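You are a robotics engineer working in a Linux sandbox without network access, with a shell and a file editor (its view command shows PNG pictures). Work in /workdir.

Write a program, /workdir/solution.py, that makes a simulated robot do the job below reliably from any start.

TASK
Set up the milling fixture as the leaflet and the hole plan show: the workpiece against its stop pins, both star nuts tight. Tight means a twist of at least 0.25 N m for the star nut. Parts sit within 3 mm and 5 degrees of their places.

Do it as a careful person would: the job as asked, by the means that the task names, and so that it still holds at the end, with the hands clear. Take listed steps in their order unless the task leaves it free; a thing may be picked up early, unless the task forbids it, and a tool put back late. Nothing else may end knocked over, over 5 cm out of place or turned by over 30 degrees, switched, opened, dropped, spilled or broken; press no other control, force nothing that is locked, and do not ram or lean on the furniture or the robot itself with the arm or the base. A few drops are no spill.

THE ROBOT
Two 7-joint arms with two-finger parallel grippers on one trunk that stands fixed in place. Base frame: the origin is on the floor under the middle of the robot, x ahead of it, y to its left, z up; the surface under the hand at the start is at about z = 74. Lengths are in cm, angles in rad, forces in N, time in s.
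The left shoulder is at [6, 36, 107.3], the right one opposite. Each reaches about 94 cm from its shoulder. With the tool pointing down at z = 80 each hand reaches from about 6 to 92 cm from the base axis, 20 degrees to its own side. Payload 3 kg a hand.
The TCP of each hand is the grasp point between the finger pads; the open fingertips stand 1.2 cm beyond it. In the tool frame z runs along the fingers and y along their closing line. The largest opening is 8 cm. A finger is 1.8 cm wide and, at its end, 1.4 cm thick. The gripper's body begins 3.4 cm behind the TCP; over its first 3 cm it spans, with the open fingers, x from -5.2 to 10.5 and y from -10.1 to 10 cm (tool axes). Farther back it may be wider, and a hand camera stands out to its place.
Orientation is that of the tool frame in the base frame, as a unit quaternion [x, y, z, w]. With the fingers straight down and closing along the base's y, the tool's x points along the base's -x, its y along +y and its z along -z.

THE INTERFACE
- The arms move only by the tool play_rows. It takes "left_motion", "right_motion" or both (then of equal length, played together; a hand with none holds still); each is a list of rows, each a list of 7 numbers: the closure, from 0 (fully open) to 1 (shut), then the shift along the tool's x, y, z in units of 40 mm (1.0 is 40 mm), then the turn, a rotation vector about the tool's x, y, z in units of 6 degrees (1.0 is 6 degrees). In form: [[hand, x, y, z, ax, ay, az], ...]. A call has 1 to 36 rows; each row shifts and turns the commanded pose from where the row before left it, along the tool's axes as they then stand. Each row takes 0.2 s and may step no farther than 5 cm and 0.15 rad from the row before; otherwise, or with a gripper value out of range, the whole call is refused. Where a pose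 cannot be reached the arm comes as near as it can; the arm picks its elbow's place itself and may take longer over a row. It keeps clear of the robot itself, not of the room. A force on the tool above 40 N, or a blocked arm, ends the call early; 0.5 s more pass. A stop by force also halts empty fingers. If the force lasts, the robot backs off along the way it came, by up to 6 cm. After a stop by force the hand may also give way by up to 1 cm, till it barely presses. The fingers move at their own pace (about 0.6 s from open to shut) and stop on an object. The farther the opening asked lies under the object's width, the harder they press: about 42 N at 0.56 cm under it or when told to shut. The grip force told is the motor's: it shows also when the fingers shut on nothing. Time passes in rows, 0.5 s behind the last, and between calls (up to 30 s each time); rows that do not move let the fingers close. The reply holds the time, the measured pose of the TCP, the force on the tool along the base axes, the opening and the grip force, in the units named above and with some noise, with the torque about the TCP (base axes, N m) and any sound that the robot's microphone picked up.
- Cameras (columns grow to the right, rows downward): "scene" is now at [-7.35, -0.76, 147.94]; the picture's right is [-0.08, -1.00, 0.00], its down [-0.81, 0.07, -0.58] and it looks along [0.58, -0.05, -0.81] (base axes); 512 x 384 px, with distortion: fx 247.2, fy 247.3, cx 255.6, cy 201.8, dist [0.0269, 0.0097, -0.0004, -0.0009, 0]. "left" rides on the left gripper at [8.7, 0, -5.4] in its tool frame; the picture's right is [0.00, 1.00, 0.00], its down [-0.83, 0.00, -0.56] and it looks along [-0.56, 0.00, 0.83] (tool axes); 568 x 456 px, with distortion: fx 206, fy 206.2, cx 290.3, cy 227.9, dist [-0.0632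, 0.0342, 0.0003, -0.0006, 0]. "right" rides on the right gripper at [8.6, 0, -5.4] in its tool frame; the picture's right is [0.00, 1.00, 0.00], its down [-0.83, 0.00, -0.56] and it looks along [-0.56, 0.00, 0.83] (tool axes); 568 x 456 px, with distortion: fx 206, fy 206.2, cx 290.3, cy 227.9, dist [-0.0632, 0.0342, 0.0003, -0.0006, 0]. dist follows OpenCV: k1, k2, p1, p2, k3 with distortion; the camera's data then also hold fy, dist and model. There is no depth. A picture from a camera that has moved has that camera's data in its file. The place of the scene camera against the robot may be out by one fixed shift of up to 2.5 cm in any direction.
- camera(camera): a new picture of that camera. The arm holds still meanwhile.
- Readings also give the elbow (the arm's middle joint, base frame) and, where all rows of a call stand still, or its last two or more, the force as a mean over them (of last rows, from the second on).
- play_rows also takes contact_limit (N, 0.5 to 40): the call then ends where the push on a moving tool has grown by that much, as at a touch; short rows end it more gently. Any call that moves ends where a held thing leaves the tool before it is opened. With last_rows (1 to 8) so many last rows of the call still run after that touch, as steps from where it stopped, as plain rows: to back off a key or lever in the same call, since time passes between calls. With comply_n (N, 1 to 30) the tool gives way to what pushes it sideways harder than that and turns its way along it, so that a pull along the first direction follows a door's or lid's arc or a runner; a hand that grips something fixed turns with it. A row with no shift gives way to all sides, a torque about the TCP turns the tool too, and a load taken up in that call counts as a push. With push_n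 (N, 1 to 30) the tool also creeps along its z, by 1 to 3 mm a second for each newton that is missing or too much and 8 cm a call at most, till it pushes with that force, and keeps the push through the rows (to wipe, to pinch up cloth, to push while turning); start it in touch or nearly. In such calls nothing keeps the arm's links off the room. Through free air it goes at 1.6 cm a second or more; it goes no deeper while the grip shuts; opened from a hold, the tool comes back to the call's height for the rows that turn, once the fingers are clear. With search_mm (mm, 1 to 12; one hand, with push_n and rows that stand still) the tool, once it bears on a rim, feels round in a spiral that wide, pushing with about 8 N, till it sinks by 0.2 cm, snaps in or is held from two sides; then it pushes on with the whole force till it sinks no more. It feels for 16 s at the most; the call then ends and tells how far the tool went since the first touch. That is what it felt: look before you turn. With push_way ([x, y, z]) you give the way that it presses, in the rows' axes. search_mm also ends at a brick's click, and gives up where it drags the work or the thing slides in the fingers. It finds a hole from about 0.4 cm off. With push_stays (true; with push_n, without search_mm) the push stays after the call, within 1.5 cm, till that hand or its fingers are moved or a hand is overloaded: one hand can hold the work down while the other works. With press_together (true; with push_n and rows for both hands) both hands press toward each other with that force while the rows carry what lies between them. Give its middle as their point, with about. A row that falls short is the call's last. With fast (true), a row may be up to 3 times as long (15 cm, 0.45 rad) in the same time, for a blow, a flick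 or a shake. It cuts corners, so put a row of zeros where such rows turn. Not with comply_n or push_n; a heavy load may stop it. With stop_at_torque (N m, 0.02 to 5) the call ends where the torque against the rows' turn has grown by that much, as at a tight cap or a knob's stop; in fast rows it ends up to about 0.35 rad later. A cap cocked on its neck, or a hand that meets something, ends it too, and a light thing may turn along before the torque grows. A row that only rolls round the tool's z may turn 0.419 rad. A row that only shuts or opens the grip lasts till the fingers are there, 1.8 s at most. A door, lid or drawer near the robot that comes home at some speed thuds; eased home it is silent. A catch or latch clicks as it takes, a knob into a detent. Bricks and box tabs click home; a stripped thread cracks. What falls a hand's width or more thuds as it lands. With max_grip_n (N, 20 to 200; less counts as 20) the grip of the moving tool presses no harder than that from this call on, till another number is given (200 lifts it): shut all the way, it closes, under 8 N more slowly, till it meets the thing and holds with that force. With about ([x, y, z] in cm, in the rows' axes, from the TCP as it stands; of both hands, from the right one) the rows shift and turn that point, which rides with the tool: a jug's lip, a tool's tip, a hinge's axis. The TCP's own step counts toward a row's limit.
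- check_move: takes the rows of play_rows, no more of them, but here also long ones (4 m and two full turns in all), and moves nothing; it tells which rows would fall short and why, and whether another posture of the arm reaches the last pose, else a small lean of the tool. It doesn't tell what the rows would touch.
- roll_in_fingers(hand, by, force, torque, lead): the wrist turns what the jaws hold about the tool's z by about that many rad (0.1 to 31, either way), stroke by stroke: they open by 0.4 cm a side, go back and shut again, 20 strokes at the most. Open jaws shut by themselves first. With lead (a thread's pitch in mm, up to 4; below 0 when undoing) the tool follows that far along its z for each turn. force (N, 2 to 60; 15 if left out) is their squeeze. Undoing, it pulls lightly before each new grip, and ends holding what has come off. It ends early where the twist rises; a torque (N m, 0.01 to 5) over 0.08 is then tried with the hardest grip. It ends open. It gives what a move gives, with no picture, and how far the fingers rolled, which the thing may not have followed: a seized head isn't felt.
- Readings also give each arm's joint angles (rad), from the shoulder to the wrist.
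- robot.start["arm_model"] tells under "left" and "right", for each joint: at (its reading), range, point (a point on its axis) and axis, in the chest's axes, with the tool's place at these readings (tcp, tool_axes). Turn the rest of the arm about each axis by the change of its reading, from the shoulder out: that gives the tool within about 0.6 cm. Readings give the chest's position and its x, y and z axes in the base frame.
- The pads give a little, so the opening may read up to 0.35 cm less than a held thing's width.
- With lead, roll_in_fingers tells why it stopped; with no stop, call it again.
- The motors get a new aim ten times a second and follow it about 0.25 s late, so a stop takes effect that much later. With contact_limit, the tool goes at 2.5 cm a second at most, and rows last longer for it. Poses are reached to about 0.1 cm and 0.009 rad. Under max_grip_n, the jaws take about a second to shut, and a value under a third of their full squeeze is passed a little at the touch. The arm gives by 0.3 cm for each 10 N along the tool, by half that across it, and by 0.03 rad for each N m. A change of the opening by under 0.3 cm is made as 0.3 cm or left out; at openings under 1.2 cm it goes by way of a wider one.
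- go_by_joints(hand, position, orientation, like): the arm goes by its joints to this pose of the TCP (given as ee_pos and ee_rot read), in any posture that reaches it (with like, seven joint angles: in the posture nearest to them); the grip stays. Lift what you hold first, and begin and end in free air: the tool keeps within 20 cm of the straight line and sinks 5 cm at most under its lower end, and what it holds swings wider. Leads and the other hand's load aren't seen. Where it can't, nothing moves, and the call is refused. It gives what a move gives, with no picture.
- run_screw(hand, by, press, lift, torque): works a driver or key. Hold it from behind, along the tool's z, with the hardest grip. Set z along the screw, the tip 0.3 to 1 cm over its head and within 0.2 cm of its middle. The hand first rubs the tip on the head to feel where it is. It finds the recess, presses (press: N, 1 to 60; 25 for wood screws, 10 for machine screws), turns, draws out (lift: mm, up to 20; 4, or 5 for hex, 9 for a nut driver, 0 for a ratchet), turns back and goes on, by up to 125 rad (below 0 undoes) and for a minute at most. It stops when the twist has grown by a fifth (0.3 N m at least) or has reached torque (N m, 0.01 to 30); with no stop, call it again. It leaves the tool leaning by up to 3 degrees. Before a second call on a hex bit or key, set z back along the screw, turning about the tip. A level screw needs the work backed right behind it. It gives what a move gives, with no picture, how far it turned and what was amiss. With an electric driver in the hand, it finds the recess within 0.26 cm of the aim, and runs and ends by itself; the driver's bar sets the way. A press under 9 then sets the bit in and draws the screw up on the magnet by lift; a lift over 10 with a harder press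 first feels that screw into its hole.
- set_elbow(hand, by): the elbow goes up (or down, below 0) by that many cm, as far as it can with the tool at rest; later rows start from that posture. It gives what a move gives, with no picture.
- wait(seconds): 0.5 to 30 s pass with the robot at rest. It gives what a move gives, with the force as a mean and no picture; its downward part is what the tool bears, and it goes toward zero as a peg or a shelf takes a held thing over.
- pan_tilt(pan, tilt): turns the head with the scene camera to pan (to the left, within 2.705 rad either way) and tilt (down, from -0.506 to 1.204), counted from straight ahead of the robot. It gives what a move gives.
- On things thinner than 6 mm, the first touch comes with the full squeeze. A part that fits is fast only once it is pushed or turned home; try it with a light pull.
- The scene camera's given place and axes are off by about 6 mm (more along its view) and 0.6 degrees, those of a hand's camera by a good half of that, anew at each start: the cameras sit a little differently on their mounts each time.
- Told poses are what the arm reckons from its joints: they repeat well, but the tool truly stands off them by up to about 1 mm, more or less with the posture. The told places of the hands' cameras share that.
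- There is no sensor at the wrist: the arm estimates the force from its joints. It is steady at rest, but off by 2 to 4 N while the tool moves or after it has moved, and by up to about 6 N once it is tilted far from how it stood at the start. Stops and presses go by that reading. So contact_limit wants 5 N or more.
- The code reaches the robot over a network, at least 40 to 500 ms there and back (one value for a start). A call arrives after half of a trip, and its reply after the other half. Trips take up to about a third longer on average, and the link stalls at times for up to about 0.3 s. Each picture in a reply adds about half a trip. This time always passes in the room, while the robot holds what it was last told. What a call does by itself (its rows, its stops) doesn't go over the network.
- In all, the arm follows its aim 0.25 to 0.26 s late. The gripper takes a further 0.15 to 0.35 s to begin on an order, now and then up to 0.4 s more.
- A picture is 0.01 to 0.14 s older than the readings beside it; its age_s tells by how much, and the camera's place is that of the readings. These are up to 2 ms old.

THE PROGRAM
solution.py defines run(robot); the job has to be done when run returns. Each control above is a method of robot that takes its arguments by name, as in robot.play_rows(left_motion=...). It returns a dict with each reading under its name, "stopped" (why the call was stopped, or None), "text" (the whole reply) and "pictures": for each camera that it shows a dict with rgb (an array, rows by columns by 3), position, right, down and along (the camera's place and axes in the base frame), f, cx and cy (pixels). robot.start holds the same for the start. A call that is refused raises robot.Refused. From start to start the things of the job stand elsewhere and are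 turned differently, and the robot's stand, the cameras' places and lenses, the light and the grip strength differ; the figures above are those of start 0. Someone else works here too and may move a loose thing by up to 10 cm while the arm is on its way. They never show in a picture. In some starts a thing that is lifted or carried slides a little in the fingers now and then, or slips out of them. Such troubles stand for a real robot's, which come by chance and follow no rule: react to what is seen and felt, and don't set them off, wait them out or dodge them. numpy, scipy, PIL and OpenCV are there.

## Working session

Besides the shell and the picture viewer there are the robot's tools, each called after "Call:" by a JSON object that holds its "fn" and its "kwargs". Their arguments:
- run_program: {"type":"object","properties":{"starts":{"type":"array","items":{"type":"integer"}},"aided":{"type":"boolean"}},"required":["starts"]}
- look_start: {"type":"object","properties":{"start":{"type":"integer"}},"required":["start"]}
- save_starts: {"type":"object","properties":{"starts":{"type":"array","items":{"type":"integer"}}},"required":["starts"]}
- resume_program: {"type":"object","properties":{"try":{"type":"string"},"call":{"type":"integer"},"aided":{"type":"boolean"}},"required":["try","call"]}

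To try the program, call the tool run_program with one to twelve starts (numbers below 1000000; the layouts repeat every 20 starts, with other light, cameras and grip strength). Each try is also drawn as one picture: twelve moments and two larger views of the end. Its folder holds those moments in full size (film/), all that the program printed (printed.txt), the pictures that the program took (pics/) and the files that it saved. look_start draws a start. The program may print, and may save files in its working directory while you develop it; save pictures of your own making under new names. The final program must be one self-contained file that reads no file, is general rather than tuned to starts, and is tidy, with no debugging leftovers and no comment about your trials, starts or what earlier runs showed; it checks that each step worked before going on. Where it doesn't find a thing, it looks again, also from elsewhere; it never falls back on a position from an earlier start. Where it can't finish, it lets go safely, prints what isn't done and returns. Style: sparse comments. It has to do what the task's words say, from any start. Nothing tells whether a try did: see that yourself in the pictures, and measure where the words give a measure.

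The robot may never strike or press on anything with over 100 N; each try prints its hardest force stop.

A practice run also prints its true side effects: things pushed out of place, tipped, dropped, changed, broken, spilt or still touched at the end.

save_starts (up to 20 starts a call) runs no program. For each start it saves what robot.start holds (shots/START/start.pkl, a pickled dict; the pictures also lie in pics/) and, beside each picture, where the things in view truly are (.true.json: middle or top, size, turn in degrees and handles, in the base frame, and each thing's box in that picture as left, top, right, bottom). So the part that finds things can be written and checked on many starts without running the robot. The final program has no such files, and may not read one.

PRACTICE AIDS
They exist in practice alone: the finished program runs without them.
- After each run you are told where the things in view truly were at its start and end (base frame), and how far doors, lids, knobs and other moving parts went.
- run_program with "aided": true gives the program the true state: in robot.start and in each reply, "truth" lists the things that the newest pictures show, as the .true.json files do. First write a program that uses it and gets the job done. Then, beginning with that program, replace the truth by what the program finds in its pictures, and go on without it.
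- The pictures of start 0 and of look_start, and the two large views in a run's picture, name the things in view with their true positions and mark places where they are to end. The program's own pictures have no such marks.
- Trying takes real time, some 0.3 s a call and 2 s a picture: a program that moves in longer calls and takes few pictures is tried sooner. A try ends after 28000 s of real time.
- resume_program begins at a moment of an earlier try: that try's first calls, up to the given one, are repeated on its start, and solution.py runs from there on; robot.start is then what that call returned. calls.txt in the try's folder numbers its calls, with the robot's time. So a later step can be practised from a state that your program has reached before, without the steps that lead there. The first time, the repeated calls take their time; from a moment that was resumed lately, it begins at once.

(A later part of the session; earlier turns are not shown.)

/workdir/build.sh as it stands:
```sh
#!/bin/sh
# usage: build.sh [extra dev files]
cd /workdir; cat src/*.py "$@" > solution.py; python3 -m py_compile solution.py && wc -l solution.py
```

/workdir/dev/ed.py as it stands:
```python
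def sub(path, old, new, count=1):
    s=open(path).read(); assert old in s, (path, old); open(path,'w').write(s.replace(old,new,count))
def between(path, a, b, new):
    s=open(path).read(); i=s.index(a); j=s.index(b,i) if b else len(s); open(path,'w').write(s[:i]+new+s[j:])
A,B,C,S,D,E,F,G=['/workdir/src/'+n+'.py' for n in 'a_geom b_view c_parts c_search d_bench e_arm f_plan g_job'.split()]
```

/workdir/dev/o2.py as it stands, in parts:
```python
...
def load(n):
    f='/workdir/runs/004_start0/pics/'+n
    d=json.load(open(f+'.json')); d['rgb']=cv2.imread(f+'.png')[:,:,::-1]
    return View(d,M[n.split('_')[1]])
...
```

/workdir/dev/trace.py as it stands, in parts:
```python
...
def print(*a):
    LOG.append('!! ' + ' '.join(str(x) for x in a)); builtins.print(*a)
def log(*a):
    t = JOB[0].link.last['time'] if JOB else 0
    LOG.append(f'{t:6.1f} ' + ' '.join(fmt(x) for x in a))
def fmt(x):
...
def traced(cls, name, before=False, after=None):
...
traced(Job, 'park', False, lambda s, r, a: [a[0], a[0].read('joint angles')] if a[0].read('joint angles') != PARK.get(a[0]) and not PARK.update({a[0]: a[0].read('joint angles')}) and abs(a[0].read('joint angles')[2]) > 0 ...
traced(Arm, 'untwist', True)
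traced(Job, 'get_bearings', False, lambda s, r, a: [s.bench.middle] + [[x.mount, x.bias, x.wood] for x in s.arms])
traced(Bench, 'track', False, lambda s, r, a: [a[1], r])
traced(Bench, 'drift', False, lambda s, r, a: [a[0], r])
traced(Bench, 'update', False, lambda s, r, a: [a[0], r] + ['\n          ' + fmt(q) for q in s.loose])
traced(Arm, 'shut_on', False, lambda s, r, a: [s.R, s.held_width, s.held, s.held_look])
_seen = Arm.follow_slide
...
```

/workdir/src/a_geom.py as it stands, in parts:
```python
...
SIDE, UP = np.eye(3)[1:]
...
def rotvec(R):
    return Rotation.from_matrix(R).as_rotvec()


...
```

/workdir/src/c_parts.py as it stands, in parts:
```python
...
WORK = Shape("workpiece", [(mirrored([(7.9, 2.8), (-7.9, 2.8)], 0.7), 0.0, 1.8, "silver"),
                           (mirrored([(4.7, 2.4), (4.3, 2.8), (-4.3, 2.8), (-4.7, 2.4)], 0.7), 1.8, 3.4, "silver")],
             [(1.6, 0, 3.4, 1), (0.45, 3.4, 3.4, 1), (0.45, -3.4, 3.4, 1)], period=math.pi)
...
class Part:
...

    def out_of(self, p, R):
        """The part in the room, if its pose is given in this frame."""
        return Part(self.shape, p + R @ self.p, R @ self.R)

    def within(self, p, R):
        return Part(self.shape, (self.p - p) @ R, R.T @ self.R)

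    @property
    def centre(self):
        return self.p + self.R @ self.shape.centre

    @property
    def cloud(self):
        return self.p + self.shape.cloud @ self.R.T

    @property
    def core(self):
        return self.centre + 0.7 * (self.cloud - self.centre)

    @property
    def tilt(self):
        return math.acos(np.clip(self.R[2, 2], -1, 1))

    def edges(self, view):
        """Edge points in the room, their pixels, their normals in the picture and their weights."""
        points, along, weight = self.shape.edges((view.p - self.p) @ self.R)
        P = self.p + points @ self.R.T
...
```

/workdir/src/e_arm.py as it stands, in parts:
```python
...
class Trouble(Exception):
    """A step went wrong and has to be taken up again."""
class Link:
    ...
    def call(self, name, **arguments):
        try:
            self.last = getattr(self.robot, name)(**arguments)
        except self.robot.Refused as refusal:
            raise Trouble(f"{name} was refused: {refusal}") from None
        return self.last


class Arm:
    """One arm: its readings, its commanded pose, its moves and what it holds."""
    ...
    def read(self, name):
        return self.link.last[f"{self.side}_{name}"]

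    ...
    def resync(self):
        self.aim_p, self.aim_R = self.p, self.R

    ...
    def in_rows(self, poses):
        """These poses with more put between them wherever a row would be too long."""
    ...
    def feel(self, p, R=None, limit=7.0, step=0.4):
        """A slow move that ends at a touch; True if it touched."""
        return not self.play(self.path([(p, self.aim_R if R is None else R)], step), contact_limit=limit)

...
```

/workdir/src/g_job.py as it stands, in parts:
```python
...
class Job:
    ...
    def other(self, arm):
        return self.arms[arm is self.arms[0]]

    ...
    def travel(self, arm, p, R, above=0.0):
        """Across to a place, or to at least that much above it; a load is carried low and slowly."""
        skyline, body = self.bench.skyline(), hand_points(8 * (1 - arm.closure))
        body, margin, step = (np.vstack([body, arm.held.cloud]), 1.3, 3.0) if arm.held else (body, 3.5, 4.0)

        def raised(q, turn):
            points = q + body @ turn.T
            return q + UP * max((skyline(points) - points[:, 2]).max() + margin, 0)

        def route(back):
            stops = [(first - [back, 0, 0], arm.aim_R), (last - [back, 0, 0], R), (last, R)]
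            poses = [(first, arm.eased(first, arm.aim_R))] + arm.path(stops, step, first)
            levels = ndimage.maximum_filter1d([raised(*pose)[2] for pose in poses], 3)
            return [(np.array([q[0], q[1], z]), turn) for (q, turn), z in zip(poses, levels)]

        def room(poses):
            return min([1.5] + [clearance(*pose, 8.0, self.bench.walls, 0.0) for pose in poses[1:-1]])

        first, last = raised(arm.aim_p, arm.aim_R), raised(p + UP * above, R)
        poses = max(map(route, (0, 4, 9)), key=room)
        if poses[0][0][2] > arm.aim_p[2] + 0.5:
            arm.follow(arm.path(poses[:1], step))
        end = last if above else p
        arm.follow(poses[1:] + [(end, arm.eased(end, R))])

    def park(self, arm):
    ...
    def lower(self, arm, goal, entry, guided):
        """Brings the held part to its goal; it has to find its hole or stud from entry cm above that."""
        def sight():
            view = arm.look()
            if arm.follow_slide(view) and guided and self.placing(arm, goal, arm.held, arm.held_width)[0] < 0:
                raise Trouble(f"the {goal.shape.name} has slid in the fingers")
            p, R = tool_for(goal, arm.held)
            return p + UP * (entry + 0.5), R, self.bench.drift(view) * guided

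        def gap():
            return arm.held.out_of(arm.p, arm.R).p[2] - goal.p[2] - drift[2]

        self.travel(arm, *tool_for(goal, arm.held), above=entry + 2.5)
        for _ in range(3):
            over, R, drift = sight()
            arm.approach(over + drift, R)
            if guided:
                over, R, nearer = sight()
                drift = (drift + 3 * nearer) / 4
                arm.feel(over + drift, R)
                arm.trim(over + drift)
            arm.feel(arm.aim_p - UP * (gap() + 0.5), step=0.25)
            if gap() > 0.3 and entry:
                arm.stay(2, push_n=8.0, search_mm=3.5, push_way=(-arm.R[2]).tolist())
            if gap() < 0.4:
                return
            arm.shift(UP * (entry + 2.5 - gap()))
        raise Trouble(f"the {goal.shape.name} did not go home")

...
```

```bash
cd /workdir && W=220 ./why 016_start42 'untwist' 26 10; python3 - <<'E'
import pickle
s=pickle.load(open('/workdir/shots/0/start.pkl','rb'))
for k,v in s['arm_model']['left'].items(): print(k,v)
for k,v in s['arm_model']['right'].items(): print(k,v)
E
```

```text
 394.6 > install <heel post [55.57 -11.99 74.68] t0 h-90 s0.00 e0.00>
 394.6 > pick left <heel post [43.95 23.07 73.98] t0 h-4 s0.64 e0.68r> grip([0.00 0.00 4.70] c0.10 True) <heel post [43.95 23.07 73.98] t0 h-90 s0.00 e0.00> 3.00
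 394.6 park right (0.20 -0.82 -1.08 2.69 -0.82 1.09 -0.24)
 397.7 track (#77) <heel post [43.92 23.05 73.98] t0 h-4 s0.60 e0.73r>
 403.5 track (#77 #78) <heel post [43.99 23.02 74.00] t0 h-7 s0.60 e0.72r>
 405.2 shut_on R(y-90 l0) 2.13 <heel post [-0.02 0.00 4.66] t180 h-180 s0.00 e0.00> <heel post [-0.03 0.08 4.64] t180 h180 s0.00 e0.76>
 405.2 > lower left <heel post [55.57 -11.99 74.68] t0 h-90 s0.00 e0.00> 1.50 True
 410.1 slide #80 [0.00 -0.02 -0.03] -0.38 0.85
 413.9 slide #81 [0.02 -0.02 -0.01] 0.10 0.64
 418.7 left {contact_limit:7.00} (55.55 -12.00 79.47) (-0.90 0.40 3.10) w 2.13 TOUCH r10
 418.7 lower <heel post [55.55 -12.04 74.72] t0 h-90 s0.00 e0.00> R(y-90 l0) q (0.33 0.90 0.52 1.58 -0.56 0.82 -0.49)
 422.2 at_goal True <heel post [55.59 -12.00 74.68] t0 h-90 s0.37 e0.62> [0.03 -0.00 -0.00]
 422.2 > install <strap clamp [55.56 9.01 79.18] t0 h90 s0.00 e0.00>
 422.2 > pick right <strap clamp [54.60 -30.04 73.98] t0 h73 s0.77 e0.84r> grip([0.00 0.00 1.45] c0.00 True) <strap clamp [54.60 -30.04 73.98] t0 h73 s0.00 e0.00> 2.05
 431.9 track (#83) <strap clamp [54.61 -29.93 73.97] t0 h74 s0.77 e0.83r>
 437.0 track (#83 #84) <strap clamp [54.60 -29.94 73.96] t0 h74 s0.73 e0.79r>
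 439.2 shut_on R(y74 l0) 2.77 <strap clamp [0.01 -0.00 1.42] t180 h180 s0.00 e0.00> <strap clamp [-0.00 -0.03 1.42] t180 h180 s0.00 e0.64>
 439.2 > lower right <strap clamp [55.56 9.01 79.18] t0 h90 s0.00 e0.00> 3.00 True
 444.1 right {} (55.62 7.92 86.00) (-0.10 -0.30 -0.70) w 2.77 right hand out of reach, approached as far as the arm can:row 14 (row 14: joint 1 at its end (1 is at the shoulder); short by 1.2 cm and 0.017 rad)
!! the right arm did not get through; trying again
 444.1 > set_down right <strap clamp [55.56 9.01 79.18] t0 h90 s0.00 e0.00>
 444.1 > lower right <strap clamp [47.57 -22.00 73.98] t0 h90 s0.00 e0.00> 0.00 False
 447.8 slide #86 [0.01 -0.05 -0.03] 0.15 0.70
 452.1 right {contact_limit:7.00} (47.47 -22.01 75.29) (-0.70 -0.10 2.40) w 2.77 TOUCH r4
 452.1 lower <strap clamp [47.46 -22.00 73.96] t0 h90 s0.00 e0.00> R(y90 l0) q (1.98 -1.40 -1.90 2.42 -1.70 1.22 -0.31)
 455.4 > pick right <strap clamp [47.57 -22.00 73.98] t0 h90 s0.54 e0.00r> grip([0.00 0.00 1.45] c0.00 True) <strap clamp [47.57 -22.00 73.98] t0 h90 s0.00 e0.00> 2.05
 460.0 > untwist
 463.0 go_by_joints right {position:(29.82 -63.98 98.29) orientation:(0.00 1.00 -0.00 0.00) like:(-0.87 0.10 0.00 2.40 0.00 0.60 -0.86)} (29.82 -64.01 98.31) (-1.50 0.30 1.50) w 4.37 
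 466.5 track (#87) <strap clamp [47.56 -22.14 73.98] t0 h90 s0.77 e0.82r>
 471.6 track (#87 #88) <strap clamp [47.56 -22.14 73.98] t0 h90 s0.76 e0.81r>
 473.6 shut_on R(y90 l0) 2.77 <strap clamp [-0.03 -0.00 1.34] t180 h180 s0.00 e0.00> <strap clamp [-0.08 -0.04 1.32] t178 h-180 s0.00 e0.61>
 473.6 > lower right <strap clamp [55.56 9.01 79.18] t0 h90 s0.00 e0.00> 3.00 True
 477.9 slide #90 [0.03 -0.05 0.01] 1.24 0.70
 479.9 slide #91 [0.05 -0.04 0.02] 0.95 0.72
 487.8 right {contact_limit:7.00} (55.54 9.01 80.42) (-2.00 -0.90 1.30) w 2.77 stopped in row 16 (right hand): the force on the tool change
 487.8 lower <strap clamp [55.53 9.06 79.17] t0 h90 s0.00 e0.00> R(y90 l0) q (0.41 0.77 0.36 1.70 -0.38 0.74 -0.61)
 491.3 at_goal True <strap clamp [55.66 9.03 79.18] t0 h90 s0.76 e0.78> [0.09 0.02 -0.00]
at [-0.08674, -0.49637, 0.07121, 2.75867, 0.04328, 0.87912, -0.05463]
range [[-2.86234, 2.86234], [-1.72788, 1.72788], [-2.86234, 2.86234], [0.10472, 3.03687], [-2.86234, 2.86234], [-0.57596, 3.12414], [-3.64774, 2.07694]]
point [[6.0, 36.0, 0.0], [6.0, 36.0, 0.0], [-8.99, 34.7, 27.79], [-1.73, 34.74, 31.71], [33.06, 36.2, 13.55], [33.06, 36.2, 13.55], [41.85, 36.66, 2.85]]
axis [[0.0, 0.0, -1.0], [-0.0867, 0.9962, 0.0], [0.4745, 0.0413, -0.8793], [-0.0242, 0.9991, 0.0339], [-0.7689, -0.0402, 0.6381], [-0.0518, 0.9987, 0.0005], [0.0003, -0.0005, 1.0]]
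slides [False, False, False, False, False, False, False]
tcp [41.85, 36.66, -7.15]
tool_axes [[-1.0, 0.0028, 0.0003], [0.0028, 1.0, 0.0005], [-0.0003, 0.0005, -1.0]]
at [0.5332, 0.01728, 0.08482, 2.28429, -0.00175, 0.84038, 0.61907]
range [[-2.86234, 2.86234], [-1.72788, 1.72788], [-2.86234, 2.86234], [0.10472, 3.03687], [-2.86234, 2.86234], [-0.57596, 3.12414], [-3.64774, 2.07694]]
point [[6.0, -36.0, 0.0], [6.0, -36.0, 0.0], [6.47, -35.72, 31.6], [13.19, -30.94, 31.45], [40.97, -11.16, 11.97], [40.97, -11.16, 11.97], [48.14, -6.06, 1.26]]
axis [[0.0, 0.0, 1.0], [-0.5082, 0.8612, 0.0], [0.0149, 0.0088, 0.9999], [-0.5794, 0.8151, 0.0015], [0.6064, 0.4322, -0.6674], [-0.5803, 0.8144, 0.0001], [-0.0003, 0.0, -1.0]]
slides [False, False, False, False, False, False, False]
tcp [48.13, -6.06, -8.74]
tool_axes [[-1.0, 0.0, 0.0003], [0.0, 1.0, 0.0], [-0.0003, 0.0, -1.0]]
```

```bash
cd /workdir && ls runs/016_start42 runs/016_start42/film | head -30; cat runs/016_start42/printed.txt | cut -c1-300 | head -20; cat dev/goals.py; python3 dev/goals.py 016 | cut -c1-200 | tail -30
```

```text
runs/016_start42:
calls.txt
film
film.png
log.txt
pics
printed.txt
shots.pkl
solution.py

runs/016_start42/film:
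00_0s.png
01_22s.png
02_60s.png
03_111s.png
04_158s.png
05_197s.png
06_280s.png
07_348s.png
08_480s.png
09_661s.png
10_958s.png
11_1020s.png
the stop pin is not where it was; trying again
the right arm did not get through; trying again
import re,sys,glob,numpy as np,collections
np.set_printoptions(precision=2,suppress=True)
num=lambda s:np.array([float(x) for x in s.split()])
D=collections.defaultdict(list)
for f in sorted(sum([glob.glob(f'/workdir/runs/{a}*/log.txt') for a in sys.argv[1:]],[])):
    prev=None
    for l in open(f):
        m=re.search(r'at_goal (\w+) <([a-z ]+) \[([^\]]*)\] t(\d+) h(-?\d+) s(\S+) e([\d.]+)r?> \[([^\]]*)\]',l)
        if m and m[3]!=prev:
            prev=m[3]; e=num(m[8]); D[m[2]].append([*e,float(m[7])])
            if np.linalg.norm(e)>0.14 or float(m[7])<0.45: print(f.split('/')[3],l.strip()[:150])
for k,v in D.items(): v=np.array(v); print(k,len(v),np.median(v,0),v.std(0),v[:,3].min())
016_start46 319.9   at_goal True <workpiece [64.65 -9.88 77.44] t0 h-90 s0.74 e0.75> [0.10 0.10 -0.01]
016_start50 264.7   at_goal True <stop pin [42.64 -6.01 74.70] t0 h-89 s0.33 e0.35> [0.02 0.00 0.00]
016_start53 451.3   at_goal True <strap clamp [50.34 -3.90 79.25] t0 h-90 s0.58 e0.65> [-0.10 0.10 -0.01]
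016_start54 303.5   at_goal True <stop pin [73.66 -9.00 74.74] t0 h-90 s0.39 e0.41> [0.06 -0.01 -0.00]
rest pad 36 [0.01 0.   0.   0.81] [0.02 0.03 0.   0.04] 0.66
stop pin 36 [0.01 0.   0.   0.61] [0.03 0.02 0.   0.08] 0.35
workpiece 12 [ 0.09  0.08 -0.01  0.67] [0.01 0.02 0.01 0.05] 0.53
heel post 24 [0.01 0.01 0.   0.66] [0.03 0.04 0.   0.08] 0.62
strap clamp 23 [-0.04  0.   -0.01  0.75] [0.06 0.05 0.   0.05] 0.65
washer 22 [-0.01  0.01  0.    0.68] [0.06 0.04 0.   0.08] 0.51
star nut 21 [-0.02  0.    0.    0.8 ] [0.01 0.02 0.   0.03] 0.75
tool setter 10 [-0.04 -0.02  0.    0.78] [0.04 0.04 0.   0.07] 0.62
datum ball 10 [-0.03  0.    0.    0.71] [0.02 0.02 0.   0.03] 0.66
```

```bash
cd /workdir && python3 - <<'E'
exec(open('dev/ed.py').read())
sub(E,'''    @property
    def twisted(self):
        return abs(self.read("joint angles")[2]) > 1.2

''','''    @property
    def twisted(self):
        return abs(self.read("joint angles")[2]) > 1.2

    def raise_elbow(self):
        """An elbow that hangs to one side would flip the shoulder as the upper arm passes the vertical."""
        lean, twist = self.read("joint angles")[1:3]
        if lean < 0.3 and abs(twist) > 0.5:
            self.link.call("set_elbow", hand=self.side, by=20.0)
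            self.resync()

''')
sub(G,'''        end = last if above else p
''','''        end = last if above else p
        arm.raise_elbow()
''')
sub(G,"arm.feel(arm.aim_p - UP * (gap() + 0.5), step=0.25)","arm.feel(arm.aim_p - UP * (gap() + 0.5), step=0.25 if entry else 0.15)")
sub('dev/trace.py',"traced(Arm, 'untwist', True)","""traced(Arm, 'untwist', True)
_re = Arm.raise_elbow
def __re(self):
    q = self.read('joint angles'); p = self.p; _re(self)
    if q != self.read('joint angles'): log('  elbow', self, q, self.read('joint angles'), self.p - p)
Arm.raise_elbow = __re""")
E
cat > dev/drop.py <<'E'

import random as _r
DROP = dict(rows=None, n=0)
_shut = Arm.shut_on
def __shut(self, part, width):
    _shut(self, part, width)
    if not DROP['n']: _r.seed(int(1000 * sum(self.p))); DROP['n'] = 1
    DROP['rows'] = _r.randint(3, 18) if _r.random() < DROP_P and DROP['n'] <= DROP_MAX and part.shape is not WORK else None
Arm.shut_on = __shut
_play = Arm.play
def __play(self, poses, **options):
    if self.held and DROP['rows'] is not None and not options and not JOB[0].other(self).held:
        poses = self.in_rows(poses)
        if len(poses) > DROP['rows'] + 2:
            k, DROP['rows'] = DROP['rows'], None; DROP['n'] += 1
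            rows = []
            for i, (p, R) in enumerate(poses[:k + 3]):
                rows.append([1.0 if i < k else 1 - (self.held_width + 0.5) / 8, *((p - self.aim_p) @ self.aim_R / 4), *(rotvec(self.aim_R.T @ R) / math.radians(6))])
                self.aim_p, self.aim_R = p, R
            rows += [[rows[-1][0], 0, 0, 0, 0, 0, 0]] * 3
            self.parked = False
            self.link.call('play_rows', **{self.side + '_motion': [[float(v) for v in r] for r in rows]})
            print('DROP', self.held.shape.name, fmt(self.held.out_of(self.p, self.R).p))
            self.resync(); name, self.held = self.held.shape.name, None
            raise Trouble(f'the {name} slipped out')
        DROP['rows'] = max(DROP['rows'] - len(poses), 0)
    return _play(self, poses, **options)
Arm.play = __play
DROP_P, DROP_MAX = 0.3, 6
E
./build.sh dev/trace.py dev/drop.py
```

```text
1652 solution.py
```

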